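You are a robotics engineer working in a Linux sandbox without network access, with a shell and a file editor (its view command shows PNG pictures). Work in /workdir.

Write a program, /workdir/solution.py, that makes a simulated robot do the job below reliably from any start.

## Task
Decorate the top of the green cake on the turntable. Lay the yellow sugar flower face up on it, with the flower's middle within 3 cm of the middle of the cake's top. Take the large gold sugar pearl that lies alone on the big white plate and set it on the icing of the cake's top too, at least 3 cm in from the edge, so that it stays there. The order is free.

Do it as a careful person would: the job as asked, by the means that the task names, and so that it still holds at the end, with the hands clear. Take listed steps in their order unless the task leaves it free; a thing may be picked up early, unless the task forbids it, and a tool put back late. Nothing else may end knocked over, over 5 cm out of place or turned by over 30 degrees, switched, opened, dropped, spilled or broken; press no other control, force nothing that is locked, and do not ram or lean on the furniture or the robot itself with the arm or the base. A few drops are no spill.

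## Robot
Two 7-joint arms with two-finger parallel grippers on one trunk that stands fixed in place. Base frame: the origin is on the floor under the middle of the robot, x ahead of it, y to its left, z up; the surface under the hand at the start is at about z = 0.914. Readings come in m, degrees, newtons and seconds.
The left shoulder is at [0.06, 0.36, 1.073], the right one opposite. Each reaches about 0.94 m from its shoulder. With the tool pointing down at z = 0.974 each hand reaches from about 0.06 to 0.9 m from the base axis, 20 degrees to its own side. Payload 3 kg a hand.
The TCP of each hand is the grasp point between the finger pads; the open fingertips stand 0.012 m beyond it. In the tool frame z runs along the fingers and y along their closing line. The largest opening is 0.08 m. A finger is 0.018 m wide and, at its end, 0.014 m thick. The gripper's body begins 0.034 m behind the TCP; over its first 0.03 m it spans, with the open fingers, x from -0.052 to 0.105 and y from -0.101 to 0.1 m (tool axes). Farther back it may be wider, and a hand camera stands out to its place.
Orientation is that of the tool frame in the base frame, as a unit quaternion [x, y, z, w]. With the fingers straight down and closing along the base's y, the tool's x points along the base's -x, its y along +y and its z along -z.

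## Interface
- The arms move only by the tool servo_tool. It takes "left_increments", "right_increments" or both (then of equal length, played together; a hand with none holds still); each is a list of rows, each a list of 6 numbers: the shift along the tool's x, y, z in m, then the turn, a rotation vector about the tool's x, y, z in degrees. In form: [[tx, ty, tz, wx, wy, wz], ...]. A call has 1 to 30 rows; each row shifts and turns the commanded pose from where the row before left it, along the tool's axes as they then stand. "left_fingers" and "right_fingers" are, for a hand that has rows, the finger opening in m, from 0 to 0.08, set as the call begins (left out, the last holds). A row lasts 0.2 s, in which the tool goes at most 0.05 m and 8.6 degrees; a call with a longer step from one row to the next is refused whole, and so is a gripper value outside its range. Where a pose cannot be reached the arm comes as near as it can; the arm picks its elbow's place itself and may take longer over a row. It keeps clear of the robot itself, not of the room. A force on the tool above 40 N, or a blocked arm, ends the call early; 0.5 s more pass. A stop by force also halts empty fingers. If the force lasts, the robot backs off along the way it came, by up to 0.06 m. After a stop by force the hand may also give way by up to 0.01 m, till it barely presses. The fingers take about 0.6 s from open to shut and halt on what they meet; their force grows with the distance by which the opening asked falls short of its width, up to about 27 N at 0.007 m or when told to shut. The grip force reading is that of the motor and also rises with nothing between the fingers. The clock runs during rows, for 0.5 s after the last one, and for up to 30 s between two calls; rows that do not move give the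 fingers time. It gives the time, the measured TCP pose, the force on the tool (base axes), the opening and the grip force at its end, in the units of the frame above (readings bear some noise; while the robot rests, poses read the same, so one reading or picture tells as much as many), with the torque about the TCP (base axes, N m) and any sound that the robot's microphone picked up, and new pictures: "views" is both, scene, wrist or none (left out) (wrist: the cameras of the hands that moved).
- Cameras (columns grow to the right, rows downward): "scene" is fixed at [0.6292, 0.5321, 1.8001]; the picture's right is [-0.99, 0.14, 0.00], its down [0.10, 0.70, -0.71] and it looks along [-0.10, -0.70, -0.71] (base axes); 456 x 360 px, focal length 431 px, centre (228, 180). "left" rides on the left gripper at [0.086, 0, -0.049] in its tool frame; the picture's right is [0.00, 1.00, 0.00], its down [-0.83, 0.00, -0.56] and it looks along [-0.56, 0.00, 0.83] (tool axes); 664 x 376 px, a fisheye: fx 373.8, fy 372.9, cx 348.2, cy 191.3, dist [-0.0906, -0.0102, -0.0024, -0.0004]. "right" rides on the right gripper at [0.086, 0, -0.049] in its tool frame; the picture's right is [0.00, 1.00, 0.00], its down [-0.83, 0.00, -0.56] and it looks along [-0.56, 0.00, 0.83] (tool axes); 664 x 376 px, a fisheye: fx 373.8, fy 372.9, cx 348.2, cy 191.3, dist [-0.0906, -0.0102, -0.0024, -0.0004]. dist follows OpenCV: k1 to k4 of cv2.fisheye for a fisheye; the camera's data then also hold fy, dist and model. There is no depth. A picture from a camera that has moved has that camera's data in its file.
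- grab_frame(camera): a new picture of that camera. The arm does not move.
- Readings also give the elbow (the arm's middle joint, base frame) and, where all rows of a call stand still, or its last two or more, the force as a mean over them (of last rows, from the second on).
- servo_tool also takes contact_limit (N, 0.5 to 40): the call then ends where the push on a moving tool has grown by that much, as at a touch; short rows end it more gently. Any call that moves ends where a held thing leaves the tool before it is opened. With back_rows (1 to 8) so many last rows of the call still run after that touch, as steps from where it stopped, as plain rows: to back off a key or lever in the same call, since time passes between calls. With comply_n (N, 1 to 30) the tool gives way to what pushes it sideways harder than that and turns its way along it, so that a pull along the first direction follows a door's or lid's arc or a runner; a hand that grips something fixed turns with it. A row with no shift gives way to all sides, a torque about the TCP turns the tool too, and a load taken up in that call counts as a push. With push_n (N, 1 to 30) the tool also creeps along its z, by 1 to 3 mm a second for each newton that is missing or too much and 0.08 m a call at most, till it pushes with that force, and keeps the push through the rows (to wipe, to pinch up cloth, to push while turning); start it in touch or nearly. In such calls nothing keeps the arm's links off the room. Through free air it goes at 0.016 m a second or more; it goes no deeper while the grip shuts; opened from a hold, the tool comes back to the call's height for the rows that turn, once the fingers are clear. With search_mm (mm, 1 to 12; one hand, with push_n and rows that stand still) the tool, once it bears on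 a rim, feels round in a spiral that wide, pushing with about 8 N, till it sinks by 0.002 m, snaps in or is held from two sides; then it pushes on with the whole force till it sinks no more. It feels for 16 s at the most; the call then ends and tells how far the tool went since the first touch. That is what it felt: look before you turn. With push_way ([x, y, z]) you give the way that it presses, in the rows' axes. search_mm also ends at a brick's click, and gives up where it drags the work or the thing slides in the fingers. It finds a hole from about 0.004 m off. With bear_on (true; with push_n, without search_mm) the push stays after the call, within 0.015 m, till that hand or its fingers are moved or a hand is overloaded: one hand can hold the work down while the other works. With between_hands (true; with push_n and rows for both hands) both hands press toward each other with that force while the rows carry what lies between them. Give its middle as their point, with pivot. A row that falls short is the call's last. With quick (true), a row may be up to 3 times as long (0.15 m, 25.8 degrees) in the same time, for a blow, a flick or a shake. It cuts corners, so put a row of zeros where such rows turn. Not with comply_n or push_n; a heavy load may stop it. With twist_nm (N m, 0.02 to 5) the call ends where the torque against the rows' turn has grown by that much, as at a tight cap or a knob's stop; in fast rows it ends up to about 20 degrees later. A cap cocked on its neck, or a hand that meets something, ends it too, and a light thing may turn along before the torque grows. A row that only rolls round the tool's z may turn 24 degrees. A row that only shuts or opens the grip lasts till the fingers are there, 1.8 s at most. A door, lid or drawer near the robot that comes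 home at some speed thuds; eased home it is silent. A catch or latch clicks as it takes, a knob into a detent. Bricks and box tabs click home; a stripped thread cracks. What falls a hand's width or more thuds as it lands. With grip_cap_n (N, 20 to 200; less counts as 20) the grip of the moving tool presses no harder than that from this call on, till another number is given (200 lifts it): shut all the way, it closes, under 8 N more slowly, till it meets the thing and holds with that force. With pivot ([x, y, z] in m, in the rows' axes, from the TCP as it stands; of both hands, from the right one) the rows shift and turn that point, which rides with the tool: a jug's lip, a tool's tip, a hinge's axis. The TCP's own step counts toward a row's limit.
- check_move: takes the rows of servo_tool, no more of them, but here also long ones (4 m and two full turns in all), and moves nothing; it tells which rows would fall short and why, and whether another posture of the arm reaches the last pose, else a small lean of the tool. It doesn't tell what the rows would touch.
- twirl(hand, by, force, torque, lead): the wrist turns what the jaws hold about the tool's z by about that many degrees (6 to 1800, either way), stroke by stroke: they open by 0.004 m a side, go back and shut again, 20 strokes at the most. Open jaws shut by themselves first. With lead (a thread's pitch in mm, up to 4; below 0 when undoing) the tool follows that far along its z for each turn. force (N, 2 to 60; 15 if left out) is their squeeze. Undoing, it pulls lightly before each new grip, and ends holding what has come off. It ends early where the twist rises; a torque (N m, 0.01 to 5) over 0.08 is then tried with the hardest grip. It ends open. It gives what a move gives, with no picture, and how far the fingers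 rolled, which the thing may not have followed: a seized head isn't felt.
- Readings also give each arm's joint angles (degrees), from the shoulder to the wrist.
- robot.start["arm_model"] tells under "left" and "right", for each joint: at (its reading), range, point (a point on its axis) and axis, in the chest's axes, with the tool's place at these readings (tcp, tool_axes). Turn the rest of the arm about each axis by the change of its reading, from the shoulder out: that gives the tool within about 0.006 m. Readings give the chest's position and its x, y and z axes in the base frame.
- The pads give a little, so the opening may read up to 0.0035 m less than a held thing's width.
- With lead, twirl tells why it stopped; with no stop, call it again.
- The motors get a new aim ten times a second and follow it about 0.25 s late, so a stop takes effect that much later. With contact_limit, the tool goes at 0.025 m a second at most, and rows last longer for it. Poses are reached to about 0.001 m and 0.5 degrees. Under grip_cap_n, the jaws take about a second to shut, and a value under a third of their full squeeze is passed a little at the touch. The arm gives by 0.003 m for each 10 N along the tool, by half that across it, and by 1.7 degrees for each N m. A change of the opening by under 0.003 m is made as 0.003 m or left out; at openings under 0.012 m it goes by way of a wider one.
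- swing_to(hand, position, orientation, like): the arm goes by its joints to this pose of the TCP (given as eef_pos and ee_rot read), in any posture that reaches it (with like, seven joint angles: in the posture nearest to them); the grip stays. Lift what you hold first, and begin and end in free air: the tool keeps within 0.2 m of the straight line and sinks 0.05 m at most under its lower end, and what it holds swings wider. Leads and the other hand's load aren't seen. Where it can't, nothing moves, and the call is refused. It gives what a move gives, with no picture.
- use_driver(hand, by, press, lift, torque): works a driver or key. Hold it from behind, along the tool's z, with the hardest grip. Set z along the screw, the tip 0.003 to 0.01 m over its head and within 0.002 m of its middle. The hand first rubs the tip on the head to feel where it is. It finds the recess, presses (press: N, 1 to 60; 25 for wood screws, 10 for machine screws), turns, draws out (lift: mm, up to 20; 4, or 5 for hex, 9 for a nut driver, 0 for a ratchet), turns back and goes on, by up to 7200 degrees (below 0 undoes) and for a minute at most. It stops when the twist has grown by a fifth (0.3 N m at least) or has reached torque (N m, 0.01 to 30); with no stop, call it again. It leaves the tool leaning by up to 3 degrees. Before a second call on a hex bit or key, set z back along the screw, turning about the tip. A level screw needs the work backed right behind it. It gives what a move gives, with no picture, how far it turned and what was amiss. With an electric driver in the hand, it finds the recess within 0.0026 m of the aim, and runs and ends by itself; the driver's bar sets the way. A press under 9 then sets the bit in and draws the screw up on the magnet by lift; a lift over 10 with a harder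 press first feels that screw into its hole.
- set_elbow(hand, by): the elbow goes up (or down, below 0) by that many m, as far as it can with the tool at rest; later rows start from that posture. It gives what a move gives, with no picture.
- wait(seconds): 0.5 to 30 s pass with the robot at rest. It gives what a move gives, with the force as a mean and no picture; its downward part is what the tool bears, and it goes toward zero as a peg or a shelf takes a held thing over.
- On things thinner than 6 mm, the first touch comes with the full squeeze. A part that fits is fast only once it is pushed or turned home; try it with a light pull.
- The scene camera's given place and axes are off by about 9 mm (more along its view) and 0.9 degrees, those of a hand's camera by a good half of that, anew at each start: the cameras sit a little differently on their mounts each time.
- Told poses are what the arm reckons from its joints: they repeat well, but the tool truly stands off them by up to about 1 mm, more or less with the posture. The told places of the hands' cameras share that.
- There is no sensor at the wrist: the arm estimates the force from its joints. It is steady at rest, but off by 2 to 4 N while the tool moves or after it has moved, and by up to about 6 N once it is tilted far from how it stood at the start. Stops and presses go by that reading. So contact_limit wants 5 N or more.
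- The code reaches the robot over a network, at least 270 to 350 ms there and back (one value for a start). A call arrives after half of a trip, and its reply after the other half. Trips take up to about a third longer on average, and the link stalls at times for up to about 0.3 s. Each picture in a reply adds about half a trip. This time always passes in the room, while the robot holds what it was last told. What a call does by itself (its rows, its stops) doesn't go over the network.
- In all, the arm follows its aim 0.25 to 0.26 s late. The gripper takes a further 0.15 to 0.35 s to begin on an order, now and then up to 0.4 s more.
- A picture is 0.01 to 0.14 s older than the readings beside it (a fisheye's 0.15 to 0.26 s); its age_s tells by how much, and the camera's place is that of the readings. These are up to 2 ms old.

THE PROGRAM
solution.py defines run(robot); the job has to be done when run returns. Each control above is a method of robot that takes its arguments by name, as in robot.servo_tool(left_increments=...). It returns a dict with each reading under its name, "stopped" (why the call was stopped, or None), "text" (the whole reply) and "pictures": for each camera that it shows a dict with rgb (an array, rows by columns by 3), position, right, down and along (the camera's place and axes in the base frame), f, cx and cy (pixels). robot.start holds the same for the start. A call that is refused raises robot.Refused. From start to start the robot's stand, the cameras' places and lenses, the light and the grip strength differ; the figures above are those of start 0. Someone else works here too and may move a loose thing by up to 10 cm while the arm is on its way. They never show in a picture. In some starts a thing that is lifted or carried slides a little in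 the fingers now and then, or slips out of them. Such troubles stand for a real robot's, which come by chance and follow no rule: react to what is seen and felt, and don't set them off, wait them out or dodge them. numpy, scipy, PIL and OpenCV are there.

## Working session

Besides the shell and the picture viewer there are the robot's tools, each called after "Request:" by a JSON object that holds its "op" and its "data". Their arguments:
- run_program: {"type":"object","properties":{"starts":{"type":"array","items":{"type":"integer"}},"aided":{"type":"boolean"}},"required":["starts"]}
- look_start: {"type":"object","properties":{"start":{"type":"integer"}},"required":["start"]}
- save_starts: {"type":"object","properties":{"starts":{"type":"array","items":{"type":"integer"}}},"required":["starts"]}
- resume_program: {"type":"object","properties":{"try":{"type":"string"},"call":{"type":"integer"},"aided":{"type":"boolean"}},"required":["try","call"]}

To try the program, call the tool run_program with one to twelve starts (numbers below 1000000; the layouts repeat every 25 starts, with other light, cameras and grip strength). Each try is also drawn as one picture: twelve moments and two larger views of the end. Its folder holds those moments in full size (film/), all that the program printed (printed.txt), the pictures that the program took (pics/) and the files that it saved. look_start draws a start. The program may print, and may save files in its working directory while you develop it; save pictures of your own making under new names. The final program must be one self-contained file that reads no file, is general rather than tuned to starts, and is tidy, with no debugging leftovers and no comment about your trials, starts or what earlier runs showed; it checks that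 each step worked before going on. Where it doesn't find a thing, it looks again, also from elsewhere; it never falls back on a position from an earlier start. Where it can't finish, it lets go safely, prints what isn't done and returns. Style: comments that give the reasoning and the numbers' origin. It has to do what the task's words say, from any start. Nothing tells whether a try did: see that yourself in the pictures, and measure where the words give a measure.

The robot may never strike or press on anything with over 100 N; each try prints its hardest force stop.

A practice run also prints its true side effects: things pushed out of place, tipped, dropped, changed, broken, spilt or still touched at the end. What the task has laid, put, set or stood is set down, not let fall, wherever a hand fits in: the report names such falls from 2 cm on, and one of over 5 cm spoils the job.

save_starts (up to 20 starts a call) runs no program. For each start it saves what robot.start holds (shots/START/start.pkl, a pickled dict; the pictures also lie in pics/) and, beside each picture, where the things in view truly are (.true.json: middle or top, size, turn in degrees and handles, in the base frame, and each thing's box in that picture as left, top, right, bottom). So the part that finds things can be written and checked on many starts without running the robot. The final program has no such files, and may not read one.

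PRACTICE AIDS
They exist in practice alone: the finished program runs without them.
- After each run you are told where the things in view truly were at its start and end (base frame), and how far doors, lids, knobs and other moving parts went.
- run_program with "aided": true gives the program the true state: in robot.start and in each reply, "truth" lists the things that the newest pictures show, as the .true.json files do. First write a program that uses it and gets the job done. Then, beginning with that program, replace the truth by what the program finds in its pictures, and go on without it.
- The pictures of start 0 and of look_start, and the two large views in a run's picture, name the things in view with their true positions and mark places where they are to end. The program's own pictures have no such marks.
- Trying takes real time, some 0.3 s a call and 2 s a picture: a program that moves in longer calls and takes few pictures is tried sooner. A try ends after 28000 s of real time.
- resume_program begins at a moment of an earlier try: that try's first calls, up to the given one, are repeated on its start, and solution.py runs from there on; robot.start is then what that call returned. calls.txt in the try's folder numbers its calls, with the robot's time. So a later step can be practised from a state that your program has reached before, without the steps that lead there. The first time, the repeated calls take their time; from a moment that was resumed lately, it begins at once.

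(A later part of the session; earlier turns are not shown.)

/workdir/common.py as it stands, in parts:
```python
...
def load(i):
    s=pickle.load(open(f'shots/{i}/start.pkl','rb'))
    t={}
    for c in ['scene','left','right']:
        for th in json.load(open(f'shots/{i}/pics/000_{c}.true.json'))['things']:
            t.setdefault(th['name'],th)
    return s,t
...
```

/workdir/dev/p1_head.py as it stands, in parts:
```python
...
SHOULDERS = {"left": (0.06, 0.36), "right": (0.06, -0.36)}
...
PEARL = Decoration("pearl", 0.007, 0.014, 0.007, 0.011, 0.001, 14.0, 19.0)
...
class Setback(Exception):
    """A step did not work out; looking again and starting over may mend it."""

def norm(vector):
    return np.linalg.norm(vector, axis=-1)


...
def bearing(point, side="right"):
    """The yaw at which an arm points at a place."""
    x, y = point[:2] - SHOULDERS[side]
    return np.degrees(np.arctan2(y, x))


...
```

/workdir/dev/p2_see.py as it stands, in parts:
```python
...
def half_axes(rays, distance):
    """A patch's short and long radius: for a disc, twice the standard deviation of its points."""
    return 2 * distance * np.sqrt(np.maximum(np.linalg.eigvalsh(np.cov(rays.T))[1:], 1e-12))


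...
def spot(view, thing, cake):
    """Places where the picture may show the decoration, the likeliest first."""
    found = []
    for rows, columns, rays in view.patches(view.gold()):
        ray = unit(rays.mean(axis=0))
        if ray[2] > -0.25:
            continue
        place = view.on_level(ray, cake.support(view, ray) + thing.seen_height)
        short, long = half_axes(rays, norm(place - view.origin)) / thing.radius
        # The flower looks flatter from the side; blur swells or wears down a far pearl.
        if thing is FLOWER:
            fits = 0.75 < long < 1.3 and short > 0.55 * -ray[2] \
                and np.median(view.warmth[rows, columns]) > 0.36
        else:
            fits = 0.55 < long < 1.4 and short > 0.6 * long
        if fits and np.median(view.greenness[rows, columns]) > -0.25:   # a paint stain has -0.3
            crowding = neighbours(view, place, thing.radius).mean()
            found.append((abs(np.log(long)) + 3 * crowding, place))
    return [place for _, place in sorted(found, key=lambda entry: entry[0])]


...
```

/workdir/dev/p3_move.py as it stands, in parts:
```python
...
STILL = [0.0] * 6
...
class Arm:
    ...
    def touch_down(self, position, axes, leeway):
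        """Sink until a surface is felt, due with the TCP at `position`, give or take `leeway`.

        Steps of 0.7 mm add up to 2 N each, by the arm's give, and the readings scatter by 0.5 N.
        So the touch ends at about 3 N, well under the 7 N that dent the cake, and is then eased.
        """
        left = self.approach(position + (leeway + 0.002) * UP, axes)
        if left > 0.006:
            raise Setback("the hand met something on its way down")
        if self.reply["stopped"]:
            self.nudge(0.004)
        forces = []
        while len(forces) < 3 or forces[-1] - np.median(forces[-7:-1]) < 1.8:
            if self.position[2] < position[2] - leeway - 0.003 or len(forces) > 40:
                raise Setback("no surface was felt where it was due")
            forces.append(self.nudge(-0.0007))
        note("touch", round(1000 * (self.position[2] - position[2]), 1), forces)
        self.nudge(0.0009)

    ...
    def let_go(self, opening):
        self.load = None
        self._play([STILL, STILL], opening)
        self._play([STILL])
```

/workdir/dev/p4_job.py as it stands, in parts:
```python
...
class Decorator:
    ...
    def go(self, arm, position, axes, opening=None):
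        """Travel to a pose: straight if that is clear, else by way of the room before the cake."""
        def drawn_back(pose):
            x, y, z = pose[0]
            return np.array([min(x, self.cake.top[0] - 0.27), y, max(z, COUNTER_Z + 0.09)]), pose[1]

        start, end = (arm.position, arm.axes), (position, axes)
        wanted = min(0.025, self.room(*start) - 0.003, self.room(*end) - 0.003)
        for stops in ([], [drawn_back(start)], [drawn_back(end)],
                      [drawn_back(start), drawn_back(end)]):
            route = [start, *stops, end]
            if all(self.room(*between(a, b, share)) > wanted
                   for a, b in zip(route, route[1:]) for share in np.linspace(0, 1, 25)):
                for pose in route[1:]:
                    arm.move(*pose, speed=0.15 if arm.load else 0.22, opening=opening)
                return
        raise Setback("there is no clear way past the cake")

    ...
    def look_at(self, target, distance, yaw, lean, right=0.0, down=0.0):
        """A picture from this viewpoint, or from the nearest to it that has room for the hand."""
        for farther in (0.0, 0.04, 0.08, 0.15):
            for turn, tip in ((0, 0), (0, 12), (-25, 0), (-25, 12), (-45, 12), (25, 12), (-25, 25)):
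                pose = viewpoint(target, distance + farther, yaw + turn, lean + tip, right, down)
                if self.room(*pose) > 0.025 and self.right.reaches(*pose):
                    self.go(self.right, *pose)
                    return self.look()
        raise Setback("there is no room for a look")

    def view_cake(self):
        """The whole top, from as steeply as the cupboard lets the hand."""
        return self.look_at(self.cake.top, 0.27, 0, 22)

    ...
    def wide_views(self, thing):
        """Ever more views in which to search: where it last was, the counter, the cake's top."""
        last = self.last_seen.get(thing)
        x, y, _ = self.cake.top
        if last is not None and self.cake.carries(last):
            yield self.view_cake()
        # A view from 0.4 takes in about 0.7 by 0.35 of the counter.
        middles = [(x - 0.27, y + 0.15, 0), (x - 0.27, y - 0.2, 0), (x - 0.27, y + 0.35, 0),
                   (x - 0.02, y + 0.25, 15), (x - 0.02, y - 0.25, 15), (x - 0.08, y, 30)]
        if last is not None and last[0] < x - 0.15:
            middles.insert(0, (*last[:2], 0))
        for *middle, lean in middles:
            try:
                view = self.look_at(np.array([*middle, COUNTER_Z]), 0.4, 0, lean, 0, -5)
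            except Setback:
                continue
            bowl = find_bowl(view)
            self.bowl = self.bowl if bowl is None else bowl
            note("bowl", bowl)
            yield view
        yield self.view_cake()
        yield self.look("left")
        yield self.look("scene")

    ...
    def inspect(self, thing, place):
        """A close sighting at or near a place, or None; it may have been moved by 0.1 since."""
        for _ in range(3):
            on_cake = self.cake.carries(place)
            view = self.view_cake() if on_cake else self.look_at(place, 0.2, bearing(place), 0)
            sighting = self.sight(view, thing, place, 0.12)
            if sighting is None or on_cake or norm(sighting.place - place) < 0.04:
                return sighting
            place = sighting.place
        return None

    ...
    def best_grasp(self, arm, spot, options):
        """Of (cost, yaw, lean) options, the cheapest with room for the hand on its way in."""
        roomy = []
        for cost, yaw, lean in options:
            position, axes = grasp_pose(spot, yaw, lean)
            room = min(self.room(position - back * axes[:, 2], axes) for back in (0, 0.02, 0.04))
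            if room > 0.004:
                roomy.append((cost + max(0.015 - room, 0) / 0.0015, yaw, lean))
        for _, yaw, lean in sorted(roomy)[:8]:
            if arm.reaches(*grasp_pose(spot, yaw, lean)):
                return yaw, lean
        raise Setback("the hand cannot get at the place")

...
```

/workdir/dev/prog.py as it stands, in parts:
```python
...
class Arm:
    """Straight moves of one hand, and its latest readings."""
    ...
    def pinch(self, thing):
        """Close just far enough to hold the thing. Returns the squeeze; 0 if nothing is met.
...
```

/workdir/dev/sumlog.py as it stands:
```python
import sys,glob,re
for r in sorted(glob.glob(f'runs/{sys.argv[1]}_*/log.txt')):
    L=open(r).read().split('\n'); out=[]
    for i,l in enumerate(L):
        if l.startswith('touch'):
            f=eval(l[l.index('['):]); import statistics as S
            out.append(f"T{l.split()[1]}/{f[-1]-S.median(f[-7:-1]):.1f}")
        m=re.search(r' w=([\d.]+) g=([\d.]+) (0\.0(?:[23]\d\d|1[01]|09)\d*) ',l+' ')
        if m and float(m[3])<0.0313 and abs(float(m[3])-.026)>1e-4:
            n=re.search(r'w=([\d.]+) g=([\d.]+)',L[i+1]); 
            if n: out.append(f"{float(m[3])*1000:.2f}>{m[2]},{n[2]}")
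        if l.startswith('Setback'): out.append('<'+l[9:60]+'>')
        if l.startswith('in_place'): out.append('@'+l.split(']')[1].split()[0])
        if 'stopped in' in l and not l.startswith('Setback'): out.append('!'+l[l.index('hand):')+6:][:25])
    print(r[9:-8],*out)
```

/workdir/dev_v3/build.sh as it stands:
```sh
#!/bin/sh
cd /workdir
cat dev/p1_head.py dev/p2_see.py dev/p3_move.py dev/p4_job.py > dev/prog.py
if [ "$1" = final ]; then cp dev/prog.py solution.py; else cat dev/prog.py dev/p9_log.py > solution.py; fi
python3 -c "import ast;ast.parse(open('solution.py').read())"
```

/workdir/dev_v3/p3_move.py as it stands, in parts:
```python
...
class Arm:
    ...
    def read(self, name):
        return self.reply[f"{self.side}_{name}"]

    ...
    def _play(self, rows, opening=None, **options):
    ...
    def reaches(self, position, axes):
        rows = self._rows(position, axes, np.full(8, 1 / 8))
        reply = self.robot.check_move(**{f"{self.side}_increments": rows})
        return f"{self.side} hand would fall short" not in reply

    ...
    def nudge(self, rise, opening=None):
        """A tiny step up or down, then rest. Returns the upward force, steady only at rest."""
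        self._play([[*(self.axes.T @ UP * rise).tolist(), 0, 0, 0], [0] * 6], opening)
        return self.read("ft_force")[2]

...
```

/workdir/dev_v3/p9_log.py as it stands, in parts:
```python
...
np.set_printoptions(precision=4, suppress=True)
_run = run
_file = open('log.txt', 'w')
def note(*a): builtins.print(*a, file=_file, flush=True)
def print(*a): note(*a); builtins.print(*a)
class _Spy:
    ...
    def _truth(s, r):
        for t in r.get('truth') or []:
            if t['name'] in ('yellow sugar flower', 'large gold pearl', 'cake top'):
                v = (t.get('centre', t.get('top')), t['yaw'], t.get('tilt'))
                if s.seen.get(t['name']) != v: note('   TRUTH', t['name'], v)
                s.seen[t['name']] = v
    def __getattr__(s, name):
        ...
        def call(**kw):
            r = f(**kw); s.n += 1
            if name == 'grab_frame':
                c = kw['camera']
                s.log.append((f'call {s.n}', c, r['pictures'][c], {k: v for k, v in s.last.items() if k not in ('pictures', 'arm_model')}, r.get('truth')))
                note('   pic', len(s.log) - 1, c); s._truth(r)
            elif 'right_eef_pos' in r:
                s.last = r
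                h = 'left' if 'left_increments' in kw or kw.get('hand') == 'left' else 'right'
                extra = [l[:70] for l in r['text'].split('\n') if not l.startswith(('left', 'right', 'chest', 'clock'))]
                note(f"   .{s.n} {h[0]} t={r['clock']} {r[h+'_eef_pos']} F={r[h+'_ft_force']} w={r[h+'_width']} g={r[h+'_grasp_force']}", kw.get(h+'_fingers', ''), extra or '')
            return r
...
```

```bash
cd /workdir && python3 - <<'E'
import re
def sub(f,a,b,n=1):
    s=open(f).read(); assert s.count(a)>=1,(f,a); open(f,'w').write(s.replace(a,b) if n==0 else s.replace(a,b,n))
sub('dev/p1_head.py','''

def norm(vector):''','''

class NoRoom(Setback):
    """The hand does not fit in, or reach, where it should go."""


def norm(vector):''')
sub('dev/p2_see.py','''        short, long = half_axes(rays, norm(place - view.origin)) / thing.radius
''','''        # Farther off, the arm does not reach, or jars and dishes stand in the way.
        if norm(place[:2] - SHOULDERS["right"]) > 0.9 or abs(place[1] - cake.top[1]) > 0.45:
            continue
        short, long = half_axes(rays, norm(place - view.origin)) / thing.radius
''')
sub('dev/p3_move.py','''        return f"{self.side} hand would fall short" not in reply''','''        return "fall short" not in reply["text"]''')
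sub('dev/p3_move.py','''        forces = []
        while len(forces) < 3 or forces[-1] - np.median(forces[-7:-1]) < 1.8:
''','''        forces = []
        while len(forces) < 3 or (push := forces[-1] - np.median(forces[-7:-1])) < 1.8:
''')
sub('dev/p3_move.py','self.nudge(0.0009)','self.nudge(0.0002 + 0.0003 * push)')
sub('dev/p3_move.py','''        self._play([STILL, STILL], opening)
''','''        self.nudge(0.0007, opening)   # so that the fingertips do not scrape
''')
sub('dev/p4_job.py','raise Setback("there is no room for a look")','raise NoRoom("there is no room for a look")')
sub('dev/p4_job.py','raise Setback("the hand cannot get at the place")','raise NoRoom("the hand cannot get at the place")')
sub('dev/p4_job.py','raise Setback("there is no clear way past the cake")','raise NoRoom("there is no clear way past the cake")')
sub('dev/p4_job.py','''            except Setback:
                continue''','''            except NoRoom:
                continue''')
sub('dev/p4_job.py','''            view = self.view_cake() if on_cake else self.look_at(place, 0.2, bearing(place), 0)
''','''            try:
                view = self.view_cake() if on_cake else self.look_at(place, 0.2, bearing(place), 0)
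            except NoRoom:
                return None
''')
sub('dev/p9_log.py',"s.seen[t['name']] = v","s.seen[t['name']] = v; TRUE[t['name']] = t")
sub('dev/p9_log.py',"_run = run\n","_run = run\nTRUE = {}\n")
sub('dev/p9_log.py',"            elif 'right_eef_pos' in r:","            elif name == 'check_move':\n                if 'short' in r['text']: note('   CHECK', r['text'][:200])\n            elif 'right_eef_pos' in r:")
sub('dev/p9_log.py',"g={r[h+'_grasp_force']}\", kw","g={r[h+'_grasp_force']}\", kw")
sub('dev/p9_log.py',"extra or '')","extra or '', np.round(r[h+'_joint angles']).astype(int) if len(kw.get(h+'_increments', [])) > 4 else '')")
E
cat > /tmp/exp.py <<'E'

_n=[0]
def face_up(s):
    return TRUE['yellow sugar flower']['tilt']<90 and _n[0]>0
_to=Decorator.turn_over
def _turn(self):
    _to(self); _n[0]+=1
Decorator.turn_over=_turn
_pk=Decorator.pick
def _pick(self,thing,far):
    if thing is PEARL: raise SystemExit
    self.look_at(far.place,0.125,bearing(far.place),-15)
    return _pk(self,thing,far)
Decorator.pick=_pick
_r3=run
def run(robot):
    try: _r3(robot)
    except SystemExit: pass
E
sh dev/build.sh && cat /tmp/exp.py >> solution.py
```

```text
(no output)
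```

Request:
{"op": "run_program", "data": {"starts": [3,20], "aided": true}}

```text
start 3: the program ran to its end; ended at 634 s after 507 calls; force stops 1, the hardest at 40 N; side effects: flower broken; picture: runs/016_start3/film.png
truly, at the start (base frame, m): yellow sugar flower middle [0.54, -0.1, 0.918], turned -90.0 degrees; cake top top [0.835, -0.146, 1.197], turned -90.0 degrees; large gold pearl middle [0.51, 0.11, 0.927], turned -90.0 degrees
truly, at the end (base frame, m): yellow sugar flower middle [0.479, -0.056, 0.918], turned -83.0 degrees; cake top top [0.835, -0.146, 1.197], turned -90.0 degrees; large gold pearl middle [0.51, 0.11, 0.927], turned -90.0 degrees; side plate middle [0.51, 0.11, 0.924], turned -90.0 degrees; small paint bowl middle [0.678, 0.03, 0.937], turned -90.0 degrees; wide black brush bristles middle [0.62, 0.249, 0.92], turned to 0.4 degrees (shut 0.0, open 55.0); wide black brush middle [0.614, 0.339, 0.919], turned -86.0 degrees; wooden paint brush bristles middle [0.762, 0.13, 0.918], turned to 0.3 degrees (shut 0.0, open 55.0); fine red brush middle [0.656, 0.348, 0.917], turned -93.0 degrees; wooden paint brush middle [0.841, 0.164, 0.918], turned -156.0 degrees; rinsing glass middle [0.76, 0.35, 0.96], turned -90.0 degrees; pink icing comb middle [0.63, -0.25, 0.915], turned -90.0 degrees; cake board middle [0.832, -0.149, 1.045], turned -90.0 degrees; turntable platter middle [0.831, -0.155, 1.037], turned to 0.0 degrees (shut 0.0, open 360.0); green cake middle [0.835, -0.146, 1.122], turned -90.0 degrees; cake turntable middle [0.831, -0.155, 0.968], turned -90.0 degrees
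truly, parts that move: wide black brush bristles turns from 0 (shut) to 55 (open) degrees: 0.4 at the start, 0.4 to 0.4 on the way, 0.4 at the end; wooden paint brush bristles turns from 0 (shut) to 55 (open) degrees: 0.3 at the start, 0.3 to 0.3 on the way, 0.3 at the end; turntable platter turns from 0 (shut) to 360 (open) degrees: 0 at the start, 0 to 0 on the way, 0 at the end; fine red brush bristles turns from 0 (shut) to 55 (open) degrees: 0.3 at the start, 0.3 to 0.3 on the way, 0.3 at the end; top tool cabinet drawer slides from 0 (shut) to 475 (open) mm: 0 at the start, 0 to 0 on the way, 0 at the end; third wall cupboard cupboard door turns from 0 (shut) to 94 (open) degrees: 0 at the start, 0 to 0 on the way, 0 at the end; left base cupboard door turns from 0 (shut) to 108 (open) degrees: 0 at the start, 0 to 0 on the way, 0 at the end
Setback: the flower is no longer where it was.
Setback: the hand cannot get at the place.
Setback: the hand cannot get at the place.
Setback: the hand cannot get at the place.
Setback: the hand cannot get at the place.
Setback: the hand cannot get at the place.

start 20: the program ran to its end; ended at 564 s after 500 calls; force stops 0; side effects: none; picture: runs/016_start20/film.png
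truly, at the start (base frame, m): yellow sugar flower middle [0.49, -0.1, 0.918], turned -90.0 degrees; cake top top [0.785, -0.147, 1.197], turned -90.0 degrees; large gold pearl middle [0.46, 0.11, 0.927], turned -90.0 degrees; green cake middle [0.785, -0.147, 1.122], turned -90.0 degrees
truly, at the end (base frame, m): yellow sugar flower middle [0.495, -0.101, 0.918], turned -90.0 degrees; cake top top [0.785, -0.147, 1.197], turned -90.0 degrees; large gold pearl middle [0.46, 0.11, 0.927], turned -90.0 degrees; side plate middle [0.46, 0.11, 0.924], turned -90.0 degrees; small paint bowl middle [0.628, 0.029, 0.937], turned -90.0 degrees; wide black brush bristles middle [0.57, 0.249, 0.92], turned to 0.4 degrees (shut 0.0, open 55.0); wide black brush middle [0.564, 0.338, 0.919], turned -86.0 degrees; wooden paint brush bristles middle [0.712, 0.13, 0.918], turned to 0.3 degrees (shut 0.0, open 55.0); fine red brush middle [0.606, 0.348, 0.917], turned -93.0 degrees; wooden paint brush middle [0.791, 0.164, 0.918], turned -156.0 degrees; rinsing glass middle [0.71, 0.35, 0.96], turned -90.0 degrees; pink icing comb middle [0.58, -0.25, 0.915], turned -90.0 degrees; cake board middle [0.782, -0.149, 1.045], turned -90.0 degrees; turntable platter middle [0.781, -0.155, 1.037], turned to 0.0 degrees (shut 0.0, open 360.0); green cake middle [0.785, -0.147, 1.122], turned -90.0 degrees; cake turntable middle [0.781, -0.155, 0.968], turned -90.0 degrees
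truly, parts that move: wide black brush bristles turns from 0 (shut) to 55 (open) degrees: 0.4 at the start, 0.4 to 0.4 on the way, 0.4 at the end; turntable platter turns from 0 (shut) to 360 (open) degrees: 0 at the start, 0 to 0 on the way, 0 at the end; wooden paint brush bristles turns from 0 (shut) to 55 (open) degrees: 0.3 at the start, 0.3 to 0.3 on the way, 0.3 at the end; fine red brush bristles turns from 0 (shut) to 55 (open) degrees: 0.3 at the start, 0.3 to 0.3 on the way, 0.3 at the end; top tool cabinet drawer slides from 0 (shut) to 475 (open) mm: 0 at the start, 0 to 0 on the way, 0 at the end; third wall cupboard cupboard door turns from 0 (shut) to 94 (open) degrees: 0 at the start, 0 to 0 on the way, 0 at the end
Setback: the hand cannot get at the place.
Setback: the hand cannot get at the place.
Setback: the hand cannot get at the place.
Setback: the hand cannot get at the place.
Setback: the hand cannot get at the place.
Setback: the hand cannot get at the place.
```

```bash
cd /workdir && python3 dev/sumlog.py 016 | cut -c1-1500; grep -m6 CHECK runs/016_start20/log.txt | cut -c1-260; grep -n -B7 -A4 "40 N\|above\|blocked" runs/016_start3/log.txt | cut -c1-200 | head -50
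```

```text
start20 T-2.9/1.9 31.20>1.2,0.8 31.05>3.8,4.2 <the hand cannot get at the place.> T-0.1/2.3 T-2.4/2.1 31.20>1.2,0.7 31.05>17.4,0.1 30.90>0.0,0.1 30.75>0.1,0.1 30.60>0.5,0.5 30.45>1.1,1.0 30.30>0.2,0.9 30.15>0.0,0.3 <the hand cannot get at the place.> T-0.5/2.4 T-2.8/2.5 31.20>0.0,0.1 31.05>0.0,0.0 30.90>0.0,0.0 30.75>0.1,0.0 30.60>0.5,1.2 30.45>0.1,0.3 30.30>0.1,0.3 30.15>0.0,0.8 29.85>3.5,3.8 <the hand cannot get at the place.> T-0.1/2.8 T-2.5/2.0 31.20>0.0,0.1 31.05>0.1,0.1 30.90>0.8,0.8 30.75>0.8,0.6 30.60>1.4,1.1 30.45>0.2,0.7 30.30>0.1,0.4 30.15>1.0,1.7 <the hand cannot get at the place.> T-0.2/2.1 T-3.5/2.9 31.20>0.0,0.0 31.05>0.0,0.0 30.90>0.1,0.1 30.75>0.0,0.0 30.60>0.9,0.9 30.45>0.2,0.6 30.30>0.3,0.0 30.15>3.7,4.1 <the hand cannot get at the place.> T-0.0/2.7 T-3.3/5.4 31.20>0.1,0.0 31.05>0.0,0.1 30.90>0.1,0.0 30.75>0.2,0.0 30.60>0.0,0.1 30.45>0.6,0.5 30.30>0.6,0.9 30.15>0.3,0.2 29.85>3.8,4.0 <the hand cannot get at the place.> T-0.1/2.2
start3 <the flower is no longer where it was.> T-3.1/2.4 31.20>0.7,0.5 31.05>14.7,0.1 30.90>0.0,0.0 30.75>0.1,0.0 30.60>0.0,0.1 30.45>0.1,0.1 30.30>0.8,1.1 30.15>0.5,0.2 <the hand cannot get at the place.> T-0.1/2.3 ! the force on the tool pa T-2.6/2.8 31.20>0.1,0.0 31.05>0.0,0.1 30.90>0.1,0.2 30.75>0.0,0.1 30.60>1.0,0.6 30.45>1.1,0.7 30.30>3.4,3.1 <the hand cannot get at the place.> T-0.0/2.3 T-2.6/2.2 31.20>0.0,0.1 31.05>0.0,0.0 30.90>1.0,0.1 30.75>0.5,1.0 30.60>0.1,0.0 30.45>0.2,0.1 30.30>0.1,0.1 30.15>0.7,1.3 29.85>14.6,0.1 29.70>0.1,0.1 29.55>0.0,0.1 29.40>0.8,0.4 29.25>0.5,0.5 29.10>3.4,3.4 <the hand cannot get at the place.> T-0.4/2.7 T-3.0/2.5 31.20>0.2,0.3 31.05>0.1,0.0 30.90>0.1,0.1 30.75>0.1,0.1 30.60>0.1,0.0 30.45>0.0,0.0 30.30>0.1,0.1 30.15>0.0,0.1 29.85>0.1,0.0 29.70>1.2,0.7 29.55>0.3,0.4 29.40>0.3,0.7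 29.25>0.1,0.0 29.10>1.4,0.9 28.95>15.7,0.1 28.80>0.0,0.1 28.65>1.2,0.8 28.50>0.7,0.6 28.35>1.6,2.0 <the hand cannot get at the place.> T-0.5/3.7 T-2.5/3.0 31.20>0.2,0.0 31.05>0.1,0.0 30.90>0.0,0.1 30.75>0.0,0.1 30.60>0.1,0.0 30.45>0.1,0.0 30.30>0.1,0.1 30.15>0.1,0.2 29.85>0.5,0.6 29.70>0.4,0.6 29.55>3.7,3.5 <the hand cannot get at the place.> T-0.0/2.3
   CHECK left hand would fall short: row 8 (row 8: the arm would meet the other arm; short by 0.057 m and 2.0 degrees; no clear posture reaches the last pose from here; it does with the tool turned by [-20.0, 
   CHECK left hand would fall short: row 8 (row 8: the arm would meet the other arm; short by 0.068 m and 4.0 degrees; no clear posture reaches the last pose from here; it does with the tool turned by [-14.0, 
   CHECK left hand would fall short: row 8 (row 8: the arm would meet the other arm; short by 0.056 m and 1.0 degrees; no clear posture reaches the last pose from here; it does with the tool turned by [-25.0, 
   CHECK left hand would fall short: row 8 (row 8: the arm would meet the other arm; short by 0.068 m and 6.0 degrees; no clear posture reaches the last pose from here; it does with the tool turned by [-7.0, 2
   CHECK left hand would fall short: row 8 (row 8: the arm would meet the other arm; short by 0.053 m and 0.0 degrees; no clear posture reaches the last pose from here; it does with the tool turned by [-7.0, 1
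   CHECK left hand would fall short: row 8 (row 8: the arm would meet the other arm; short by 0.06 m and 6.0 degrees; no clear posture reaches the last pose from here; it does with the tool turned by [-10.0, 1
136-   .138 r t=166.7 [0.4768, -0.0591, 0.9329] F=[-2.3, 0.6, -0.6] w=0.0521 g=0.1   
137-   .139 r t=168.1 [0.4768, -0.0591, 0.9329] F=[-2.3, 0.6, -0.7] w=0.0521 g=0.0   
138-   .140 r t=169.3 [0.4768, -0.0591, 0.9321] F=[-2.7, 0.8, -0.2] w=0.0521 g=0.1   
139-   .141 r t=170.6 [0.4779, -0.0593, 0.9309] F=[-2.6, -0.2, -0.1] w=0.0521 g=0.1   
140-   .142 r t=171.9 [0.4778, -0.0591, 0.9299] F=[-1.9, -0.3, -0.6] w=0.0521 g=0.0   
141-   .143 r t=173.2 [0.4778, -0.0591, 0.93] F=[-2.0, -0.2, -0.5] w=0.0521 g=0.1   
142-   .144 r t=174.4 [0.4778, -0.059, 0.9288] F=[-2.5, -0.6, -0.7] w=0.0521 g=0.1   
143:   .145 r t=176.2 [0.4774, -0.0588, 0.9284] F=[-3.6, 1.5, 2.2] w=0.0519 g=0.0  ['stops so far: 1, the hardest at 40 N', 'stopped in row 2 (right hand): the force on the tool passed its limit '] 
144-touch -2.6 [-0.5, 0.0, -0.6, -0.7, -0.2, -0.1, -0.6, -0.5, -0.7, 2.2]
145:   .146 r t=177.5 [0.4775, -0.0588, 0.9296] F=[-1.2, 1.8, 0.8] w=0.0521 g=0.0  ['stops so far: 1, the hardest at 40 N'] 
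146-   pic 22 right
147:   .148 r t=179.5 [0.4775, -0.0588, 0.9295] F=[-1.2, 1.8, 0.8] w=0.0311 g=0.1 0.0312 ['stops so far: 1, the hardest at 40 N'] 
148:   .149 r t=180.7 [0.4775, -0.0588, 0.9295] F=[-1.3, 1.7, 0.7] w=0.0311 g=0.0  ['stops so far: 1, the hardest at 40 N'] 
149:   .150 r t=182.2 [0.4775, -0.0588, 0.9295] F=[-1.3, 1.8, 0.8] w=0.0342 g=0.1 0.03455 ['stops so far: 1, the hardest at 40 N'] 
150:   .151 r t=183.8 [0.4775, -0.0588, 0.9295] F=[-1.2, 1.8, 0.6] w=0.0311 g=0.0 0.031049999999999998 ['stops so far: 1, the hardest at 40 N'] 
151:   .152 r t=184.9 [0.4775, -0.0588, 0.9295] F=[-1.3, 1.8, 0.7] w=0.0311 g=0.1  ['stops so far: 1, the hardest at 40 N'] 
152:   .153 r t=186.5 [0.4775, -0.0588, 0.9295] F=[-1.3, 1.8, 0.7] w=0.0342 g=0.2 0.0344 ['stops so far: 1, the hardest at 40 N'] 
153:   .154 r t=188.1 [0.4775, -0.0588, 0.9295] F=[-1.3, 1.8, 0.7] w=0.0311 g=0.1 0.030899999999999997 ['stops so far: 1, the hardest at 40 N'] 
154:   .155 r t=189.1 [0.4775, -0.0588, 0.9295] F=[-1.3, 1.7, 0.7] w=0.0311 g=0.2  ['stops so far: 1, the hardest at 40 N'] 
155:   .156 r t=190.7 [0.4775, -0.0588, 0.9295] F=[-1.3, 1.7, 0.7] w=0.0342 g=0.0 0.03425 ['stops so far: 1, the hardest at 40 N'] 
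156:   .157 r t=192.3 [0.4775, -0.0588, 0.9295] F=[-1.3, 1.7, 0.8] w=0.0311 g=0.0 0.03075 ['stops so far: 1, the hardest at 40 N'] 
157:   .158 r t=193.4 [0.4775, -0.0588, 0.9295] F=[-1.3, 1.7, 0.7] w=0.0311 g=0.1  ['stops so far: 1, the hardest at 40 N'] 
158:   .159 r t=195.0 [0.4775, -0.0588, 0.9295] F=[-1.2, 1.6, 0.7] w=0.0342 g=0.0 0.0341 ['stops so far: 1, the hardest at 40 N'] 
159:   .160 r t=196.6 [0.4775, -0.0588, 0.9295] F=[-1.2, 1.7, 0.7] w=0.0305 g=1.0 0.0306 ['stops so far: 1, the hardest at 40 N'] 
160:   .161 r t=197.7 [0.4775, -0.0588, 0.9295] F=[-1.3, 1.7, 0.7] w=0.0307 g=0.6  ['stops so far: 1, the hardest at 40 N'] 
161:   .162 r t=199.3 [0.4775, -0.0588, 0.9295] F=[-1.3, 1.6, 0.8] w=0.0336 g=0.0 0.03395 ['stops so far: 1, the hardest at 40 N'] 
162:   .163 r t=200.9 [0.4775, -0.0588, 0.9295] F=[-1.3, 1.6, 0.7] w=0.0308 g=1.1 0.030449999999999998 ['stops so far: 1, the hardest at 40 N'] 
163:   .164 r t=202.0 [0.4775, -0.0588, 0.9295] F=[-1.4, 1.7, 0.7] w=0.0308 g=0.7  ['stops so far: 1, the hardest at 40 N'] 
164:   .165 r t=203.6 [0.4775, -0.0588, 0.9295] F=[-1.3, 1.6, 0.7] w=0.0337 g=0.0 0.0338 ['stops so far: 1, the hardest at 40 N'] 
165:   .166 r t=205.2 [0.4775, -0.0588, 0.9295] F=[-1.3, 1.6, 0.7] w=0.0295 g=3.4 0.030299999999999997 ['stops so far: 1, the hardest at 40 N'] 
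166:   .167 r t=206.3 [0.4775, -0.0588, 0.9295] F=[-1.3, 1.6, 0.7] w=0.0295 g=3.1  ['stops so far: 1, the hardest at 40 N'] 
167:   .168 r t=208.3 [0.4574, -0.0617, 0.9855] F=[-1.5, -1.1, 0.9] w=0.0295 g=3.8  ['stops so far: 1, the hardest at 40 N'] [ 20  -8  17 147 -18  24  45]
168-   CHECK left hand would fall short: row 6, 7, 8 (row 6: the arm would meet the other arm; short by 0.023 m and 1.0 degrees; no clear posture reaches the last pose from here; it does with the tool
169-   CHECK left hand would fall short: row 6, 7, 8 (row 6: the arm would meet the other arm; short by 0.012 m and 1.0 degrees; no clear posture reaches the last pose from here; it does with the tool
170-   CHECK left hand would fall short: row 6, 7, 8 (row 6: the arm would meet the other arm; short by 0.015 m and 0.0 degrees; no clear posture reaches the last pose from here; it does with the tool
171-   CHECK left hand would fall short: row 7, 8 (row 7: the arm would meet the other arm; short by 0.085 m and 6.0 degrees; no clear posture reaches the last pose from here; it does with the tool tu
172-   CHECK left hand would fall short: row 8 (row 8: the arm would meet the other arm; short by 0.069 m and 0.0 degrees; no clear posture reaches the last pose from here; it does with the tool turne
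173-   CHECK left hand would fall short: row 8 (row 8: the arm would meet the other arm; short by 0.069 m and 6.0 degrees; no clear posture reaches the last pose from here; it does with the tool turne
174-   CHECK left hand would fall short: row 8 (row 8: the arm would meet the other arm; short by 0.07 m and 2.0 degrees; no clear posture reaches the last pose from here; it does with the tool turned
175-   CHECK left hand would fall short: row 8 (row 8: the arm would meet the other arm; short by 0.067 m and 7.0 degrees; no clear posture reaches the last pose from here; it does with the tool turne
176-Setback: the hand cannot get at the place.
177-   pic 23 right
178-   TRUTH yellow sugar flower ([0.459, -0.062, 0.974], -83.0, 0)
179:   .178 r t=213.4 [0.4778, -0.0589, 0.9597] F=[-3.0, 0.5, -1.7] w=0.0295 g=3.3  ['stops so far: 1, the hardest at 40 N'] 
180:   .179 r t=215.5 [0.4778, -0.0592, 0.9378] F=[-0.9, 0.1, 1.1] w=0.0295 g=3.6  ['stops so far: 1, the hardest at 40 N'] [ 18   2  17 144 -31  19  55]
181:   .180 r t=216.8 [0.4776, -0.0589, 0.937] F=[-1.1, 0.1, 0.8] w=0.0295 g=3.2  ['stops so far: 1, the hardest at 40 N'] 
182:   .181 r t=218.1 [0.4778, -0.0591, 0.9359] F=[-1.2, -0.5, 1.2] w=0.0295 g=3.2  ['stops so far: 1, the hardest at 40 N'] 
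183:   .182 r t=219.4 [0.4778, -0.0591, 0.9359] F=[-1.1, -0.5, 1.0] w=0.0295 g=3.6  ['stops so far: 1, the hardest at 40 N'] 
184:   .183 r t=220.7 [0.4778, -0.059, 0.9349] F=[-1.0, -0.6, 1.4] w=0.0295 g=3.1  ['stops so far: 1, the hardest at 40 N'] 
185:   .184 r t=222.0 [0.4776, -0.0589, 0.9338] F=[-1.1, -1.3, 1.1] w=0.0295 g=3.5  ['stops so far: 1, the hardest at 40 N'] 
```

```bash
cd /workdir && cat > solution.py <<'E'
import numpy as np, pickle
def run(robot):
    Z=[[0]*6]; out=[]
    def one(w=None):
        k={} if w is None else dict(left_fingers=float(w),right_fingers=float(w))
        r=robot.servo_tool(left_increments=Z,right_increments=Z,**k)
        return r['left_width'],r['right_width'],r['left_grasp_force'],r['right_grasp_force']
    for pre in (None,0.0035,0.005):
        for w in np.arange(0.032,0.0299,-0.00015):
            a=one(0.052 if pre is None else w+pre); b=one(w); c=one()
            out.append((pre,float(w),a,b,c))
    pickle.dump(out,open('pinch.pkl','wb'))
E
```

```text
(no output)
```

Request:
{"op": "run_program", "data": {"starts": [3,1], "aided": true}}

```text
start 3: the program ran to its end; ended at 185 s after 135 calls; force stops 0; side effects: none; picture: runs/017_start3/film.png
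truly, at the start (base frame, m): yellow sugar flower middle [0.54, -0.1, 0.918], turned -90.0 degrees; cake top top [0.835, -0.146, 1.197], turned -90.0 degrees; large gold pearl middle [0.51, 0.11, 0.927], turned -90.0 degrees
truly, at the end (base frame, m): yellow sugar flower middle [0.54, -0.1, 0.918], turned -90.0 degrees; cake top top [0.835, -0.146, 1.197], turned -90.0 degrees; large gold pearl middle [0.51, 0.11, 0.927], turned -90.0 degrees

start 1: the program ran to its end; ended at 177 s after 135 calls; force stops 0; side effects: none; picture: runs/017_start1/film.png
truly, at the start (base frame, m): yellow sugar flower middle [0.49, -0.1, 0.918], turned -90.0 degrees; cake top top [0.785, -0.147, 1.197], turned -90.0 degrees; large gold pearl middle [0.46, 0.11, 0.927], turned -90.0 degrees
truly, at the end (base frame, m): yellow sugar flower middle [0.49, -0.1, 0.918], turned -90.0 degrees; cake top top [0.785, -0.147, 1.197], turned -90.0 degrees; large gold pearl middle [0.46, 0.11, 0.927], turned -90.0 degrees
```

```bash
cd /workdir && python3 - <<'E'
import pickle,glob
for r in sorted(glob.glob('runs/017_*/pinch.pkl')):
    d=pickle.load(open(r,'rb')); print(r)
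    for pre in (None,0.0035,0.005):
        x=[e for e in d if e[0]==pre]
        print(' ask ',pre,*[f'{e[1]*1000:5.2f}' for e in x])
        for h in (0,1):
            print('   pre',h,*[f'{e[2][h]*1000:5.1f}' for e in x]) if pre else None
            print('   end',h,*[f'{e[4][h]*1000:5.1f}' for e in x])
E
```

```text
runs/017_start1/pinch.pkl
 ask  None 32.00 31.85 31.70 31.55 31.40 31.25 31.10 30.95 30.80 30.65 30.50 30.35 30.20 30.05 29.90
   end 0  31.9  31.9  31.9  31.9  31.0  31.0  31.0  31.0  31.0  31.0  30.0  30.0  30.0  30.0  30.0
   end 1  31.9  31.9  31.9  31.9  31.0  31.0  31.0  31.0  31.0  31.0  30.0  30.0  30.0  30.0  30.0
 ask  0.0035 32.00 31.85 31.70 31.55 31.40 31.25 31.10 30.95 30.80 30.65 30.50 30.35 30.20 30.05 29.90
   pre 0  35.9  35.0  35.0  35.0  35.0  35.0  35.0  34.0  34.0  34.0  34.0  34.0  34.0  34.0  33.1
   end 0  31.9  31.9  31.9  31.9  31.0  31.0  31.0  31.0  31.0  31.0  30.0  30.0  30.0  30.0  30.0
   pre 1  35.9  35.0  35.0  35.0  35.0  35.0  35.0  34.0  34.0  34.0  34.0  34.0  34.0  34.0  33.1
   end 1  31.9  31.9  31.9  31.9  31.0  31.0  31.0  31.0  31.0  31.0  30.0  30.0  30.0  30.0  30.0
 ask  0.005 32.00 31.85 31.70 31.55 31.40 31.25 31.10 30.95 30.80 30.65 30.50 30.35 30.20 30.05 29.90
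   pre 0  37.0  37.0  37.0  37.0  35.9  35.9  35.9  35.9  35.9  35.9  35.9  35.0  35.0  35.0  35.0
   end 0  31.9  31.9  31.9  31.9  31.0  31.0  31.0  31.0  31.0  31.0  30.0  30.0  30.0  30.0  30.0
   pre 1  37.0  37.0  37.0  37.0  35.9  35.9  35.9  35.9  35.9  35.9  35.9  35.0  35.0  35.0  35.0
   end 1  31.9  31.9  31.9  31.9  31.0  31.0  31.0  31.0  31.0  31.0  30.0  30.0  30.0  30.0  30.0
runs/017_start3/pinch.pkl
 ask  None 32.00 31.85 31.70 31.55 31.40 31.25 31.10 30.95 30.80 30.65 30.50 30.35 30.20 30.05 29.90
   end 0  32.1  32.1  32.1  32.1  30.9  30.9  30.9  30.9  30.9  30.9  30.0  30.0  30.0  30.0  30.0
   end 1  32.1  32.1  32.1  32.1  30.9  30.9  30.9  30.9  30.9  30.9  30.0  30.0  30.0  30.0  30.0
 ask  0.0035 32.00 31.85 31.70 31.55 31.40 31.25 31.10 30.95 30.80 30.65 30.50 30.35 30.20 30.05 29.90
   pre 0  36.0  35.0  35.0  35.0  35.0  35.0  35.0  34.0  34.0  34.0  34.0  34.0  34.0  34.0  33.0
   end 0  32.1  32.1  32.1  32.1  30.9  30.9  30.9  30.9  30.9  30.9  30.0  30.0  30.0  30.0  30.0
   pre 1  36.0  35.0  35.0  35.0  35.0  35.0  35.0  34.0  34.0  34.0  34.0  34.0  34.0  34.0  33.0
   end 1  32.1  32.1  32.1  32.1  30.9  30.9  30.9  30.9  30.9  30.9  30.0  30.0  30.0  30.0  30.0
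 ask  0.005 32.00 31.85 31.70 31.55 31.40 31.25 31.10 30.95 30.80 30.65 30.50 30.35 30.20 30.05 29.90
   pre 0  37.0  37.0  37.0  37.0  36.0  36.0  36.0  36.0  36.0  36.0  36.0  35.0  35.0  35.0  35.0
   end 0  32.1  32.1  32.1  32.1  30.9  30.9  30.9  30.9  30.9  30.9  30.0  30.0  30.0  30.0  30.0
   pre 1  37.0  37.0  37.0  37.0  36.0  36.0  36.0  36.0  36.0  36.0  36.0  35.0  35.0  35.0  35.0
   end 1  32.1  32.1  32.1  32.1  30.9  30.9  30.9  30.9  30.9  30.9  30.0  30.0  30.0  30.0  30.0
```

```bash
cd /workdir && sed -n 126,143p runs/016_start3/log.txt | cut -c1-150; cat > /tmp/exp2.py <<'E'

def run(robot):
    arm=Arm(robot,'right'); f=open('log.txt','w')
    def show(tag): print(tag,arm.position,arm.read('ft_force'),arm.read('wrist_torque'),arm.read('joint angles'),arm.reply['stopped'],[l for l in arm.reply['text'].split('\n') if 'stops' in l or 'sound' in l],file=f)
    show('start')
    for rep in range(4):
        for i in range(3):
            arm.nudge(-0.0007); show('down')
            if arm.reply['stopped']: break
        arm.nudge(0.003); show('up')
        arm.nudge(-0.0007); arm.nudge(-0.0007)
    print([(j['range']) for j in robot.start['arm_model']['right']['joints']] if 'arm_model' in robot.start else '',file=f)
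E
cat dev/prog.py /tmp/exp2.py > solution.py; python3 - <<'E'
import pickle
s=pickle.load(open('/workdir/shots/3/start.pkl','rb')); m=s['arm_model']['right']
print(type(m), [j['range'] for j in (m['joints'] if isinstance(m,dict) and 'joints' in m else m)] )
E
sed -i 's/^    print(\[(j.*$//' solution.py
```

```text
   .127 r t=153.6 [0.4531, -0.0742, 1.0366] F=[-1.3, -0.8, -0.9] w=0.0441 g=0.1   [ 19  -8  16 133   3  55  -2]
   pic 19 right
   .130 r t=156.2 [0.5002, -0.042, 0.9682] F=[0.0, -1.5, 0.1] w=0.0441 g=0.1   
   pic 20 right
   .133 r t=159.7 [0.4633, -0.0616, 0.9669] F=[-0.4, 0.3, -0.1] w=0.0521 g=0.1 0.052000000000000005  [ 19  -4  17 146 -23  22  49]
   pic 21 right
flower far [ 0.4763 -0.0599  0.92  ] 0.015 near [ 0.4751 -0.0592  0.92  ] 0.015 tri [ 0.4772 -0.0591  0.9187] 0.0002 yaw 8 20.0
   .135 r t=162.9 [0.4768, -0.0591, 0.9348] F=[-1.6, 0.9, -0.4] w=0.0521 g=0.0   [ 18   2  16 144 -31  18  55]
   .136 r t=164.2 [0.4767, -0.0592, 0.9349] F=[-1.6, 0.9, -0.5] w=0.0521 g=0.0   
   .137 r t=165.4 [0.4769, -0.0591, 0.9339] F=[-1.9, 0.5, 0.0] w=0.0521 g=0.0   
   .138 r t=166.7 [0.4768, -0.0591, 0.9329] F=[-2.3, 0.6, -0.6] w=0.0521 g=0.1   
   .139 r t=168.1 [0.4768, -0.0591, 0.9329] F=[-2.3, 0.6, -0.7] w=0.0521 g=0.0   
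   .140 r t=169.3 [0.4768, -0.0591, 0.9321] F=[-2.7, 0.8, -0.2] w=0.0521 g=0.1   
   .141 r t=170.6 [0.4779, -0.0593, 0.9309] F=[-2.6, -0.2, -0.1] w=0.0521 g=0.1   
   .142 r t=171.9 [0.4778, -0.0591, 0.9299] F=[-1.9, -0.3, -0.6] w=0.0521 g=0.0   
   .143 r t=173.2 [0.4778, -0.0591, 0.93] F=[-2.0, -0.2, -0.5] w=0.0521 g=0.1   
   .144 r t=174.4 [0.4778, -0.059, 0.9288] F=[-2.5, -0.6, -0.7] w=0.0521 g=0.1   
   .145 r t=176.2 [0.4774, -0.0588, 0.9284] F=[-3.6, 1.5, 2.2] w=0.0519 g=0.0  ['stops so far: 1, the hardest at 40 N', 'stopped in row 2 (right hand)Traceback (most recent call last):
  File "<stdin>", line 3, in <module>
TypeError: string indices must be integers, not 'str'
```

Request:
{"op": "resume_program", "data": {"try": "runs/016_start3", "call": 144, "aided": true}}

```text
start 3: the program ran to its end; ended at 203 s after 22 calls; force stops 1, the hardest at 40 N; side effects: none; picture: runs/018_start3/film.png
truly, at the start (base frame, m): yellow sugar flower middle [0.54, -0.1, 0.918], turned -90.0 degrees; cake top top [0.835, -0.146, 1.197], turned -90.0 degrees; large gold pearl middle [0.51, 0.11, 0.927], turned -90.0 degrees
truly, at the end (base frame, m): yellow sugar flower middle [0.479, -0.059, 0.918], turned -82.0 degrees; cake top top [0.835, -0.146, 1.197], turned -90.0 degrees; large gold pearl middle [0.51, 0.11, 0.927], turned -90.0 degrees; side plate middle [0.51, 0.11, 0.924], turned -90.0 degrees; small paint bowl middle [0.678, 0.03, 0.937], turned -90.0 degrees; pink icing comb middle [0.63, -0.25, 0.915], turned -90.0 degrees; wide black brush bristles middle [0.62, 0.249, 0.92], turned to 0.4 degrees (shut 0.0, open 55.0); wooden paint brush bristles middle [0.762, 0.13, 0.918], turned to 0.3 degrees (shut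 0.0, open 55.0); cake turntable middle [0.831, -0.155, 0.968], turned -90.0 degrees; turntable platter middle [0.831, -0.155, 1.037], turned to 0.0 degrees (shut 0.0, open 360.0); cake board middle [0.832, -0.149, 1.045], turned -90.0 degrees; wide black brush middle [0.614, 0.339, 0.919], turned -86.0 degrees; green cake middle [0.835, -0.146, 1.122], turned -90.0 degrees; wooden paint brush middle [0.841, 0.164, 0.918], turned -156.0 degrees; left base cupboard door middle [0.354, -0.042, 0.51], turned to 0.0 degrees (shut 0.0, open 108.0); fine red brush middle [0.656, 0.348, 0.917], turned -93.0 degrees
truly, parts that move: wide black brush bristles turns from 0 (shut) to 55 (open) degrees: 0.4 at the start, 0.4 to 0.4 on the way, 0.4 at the end; wooden paint brush bristles turns from 0 (shut) to 55 (open) degrees: 0.3 at the start, 0.3 to 0.3 on the way, 0.3 at the end; turntable platter turns from 0 (shut) to 360 (open) degrees: 0 at the start, 0 to 0 on the way, 0 at the end; top tool cabinet drawer slides from 0 (shut) to 475 (open) mm: 0 at the start, 0 to 0 on the way, 0 at the end; third wall cupboard cupboard door turns from 0 (shut) to 94 (open) degrees: 0 at the start, 0 to 0 on the way, 0 at the end; left base cupboard door turns from 0 (shut) to 108 (open) degrees: 0 at the start, 0 to 0 on the way, 0 at the end
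```

```bash
cd /workdir && cut -c1-330 runs/018_start3/log.txt
```

```text
start [ 0.4779 -0.0594  0.9288] [-2.5, -0.6, -0.7] [0.14, -0.21, 0.13] [18.0, 3.2, 16.2, 143.9, -33.1, 17.5, 56.3] None []
down [ 0.4775 -0.0592  0.9284] [-3.6, 1.5, 2.2] [-0.05, -0.25, -0.12] [18.1, 3.3, 16.2, 143.9, -33.2, 17.5, 56.4] stopped in row 2 (right hand): the force on the tool passed its limit at 40 N (the readings are from after the stop); the commanded pose is now the measured one ['stops so far: 1, the hardest at 40 N']
up [ 0.4774 -0.0591  0.9315] [-0.6, 1.9, 0.7] [-0.07, -0.14, -0.19] [18.0, 2.8, 16.3, 144.0, -32.4, 17.7, 55.7] None ['stops so far: 1, the hardest at 40 N']
down [ 0.4774 -0.0588  0.9295] [-0.1, 0.9, 0.9] [0.07, -0.09, -0.05] [18.1, 3.1, 16.2, 144.0, -33.0, 17.5, 56.2] None ['stops so far: 1, the hardest at 40 N']
down [ 0.4775 -0.059   0.9287] [-0.2, 1.1, 1.0] [0.05, 0.01, -0.05] [18.1, 3.3, 16.2, 144.0, -33.3, 17.4, 56.5] None ['stops so far: 1, the hardest at 40 N']
down [ 0.4774 -0.059   0.9286] [-0.2, 0.6, 3.4] [0.01, -0.01, -0.06] [18.1, 3.3, 16.1, 143.9, -33.4, 17.5, 56.6] None ['stops so far: 1, the hardest at 40 N']
up [ 0.4776 -0.0589  0.9306] [-0.7, 1.3, 1.2] [0.03, -0.05, -0.11] [18.0, 3.0, 16.3, 144.0, -32.7, 17.6, 56.0] None ['stops so far: 1, the hardest at 40 N']
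down [ 0.478  -0.0589  0.9288] [-0.8, 2.2, 0.9] [-0.11, -0.11, -0.12] [18.0, 3.4, 16.1, 143.8, -33.2, 17.5, 56.4] None ['stops so far: 1, the hardest at 40 N']
down [ 0.4779 -0.0589  0.9286] [-0.7, 1.3, 3.4] [-0.11, -0.04, -0.06] [18.1, 3.4, 16.1, 143.8, -33.4, 17.5, 56.5] None ['stops so far: 1, the hardest at 40 N']
down [ 0.4779 -0.0589  0.9286] [-0.6, 1.3, 3.4] [-0.11, -0.04, -0.08] [18.1, 3.4, 16.1, 143.8, -33.4, 17.5, 56.5] None ['stops so far: 1, the hardest at 40 N']
up [ 0.4779 -0.0588  0.9299] [-0.1, 0.6, 0.9] [0.09, 0.03, -0.13] [18.0, 3.1, 16.2, 143.9, -32.9, 17.6, 56.1] None ['stops so far: 1, the hardest at 40 N']
down [ 0.4778 -0.0588  0.9286] [-0.6, 0.3, 2.9] [0.16, 0.01, 0.08] [18.1, 3.3, 16.1, 143.9, -33.3, 17.5, 56.5] None ['stops so far: 1, the hardest at 40 N']
down [ 0.4778 -0.0588  0.9286] [-0.5, 1.0, 2.8] [0.08, -0.01, 0.04] [18.1, 3.3, 16.2, 143.9, -33.3, 17.5, 56.5] None ['stops so far: 1, the hardest at 40 N']
down [ 0.4779 -0.0588  0.9286] [-3.0, -0.1, 6.5] [0.08, 0.05, 0.02] [18.1, 3.4, 16.2, 143.8, -33.2, 17.6, 56.4] None ['stops so far: 1, the hardest at 40 N']
up [ 0.4787 -0.0588  0.9294] [0.8, 0.5, 0.2] [0.11, 0.02, 0.09] [18.0, 3.3, 16.2, 143.8, -33.0, 17.6, 56.1] None ['stops so far: 1, the hardest at 40 N']
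```

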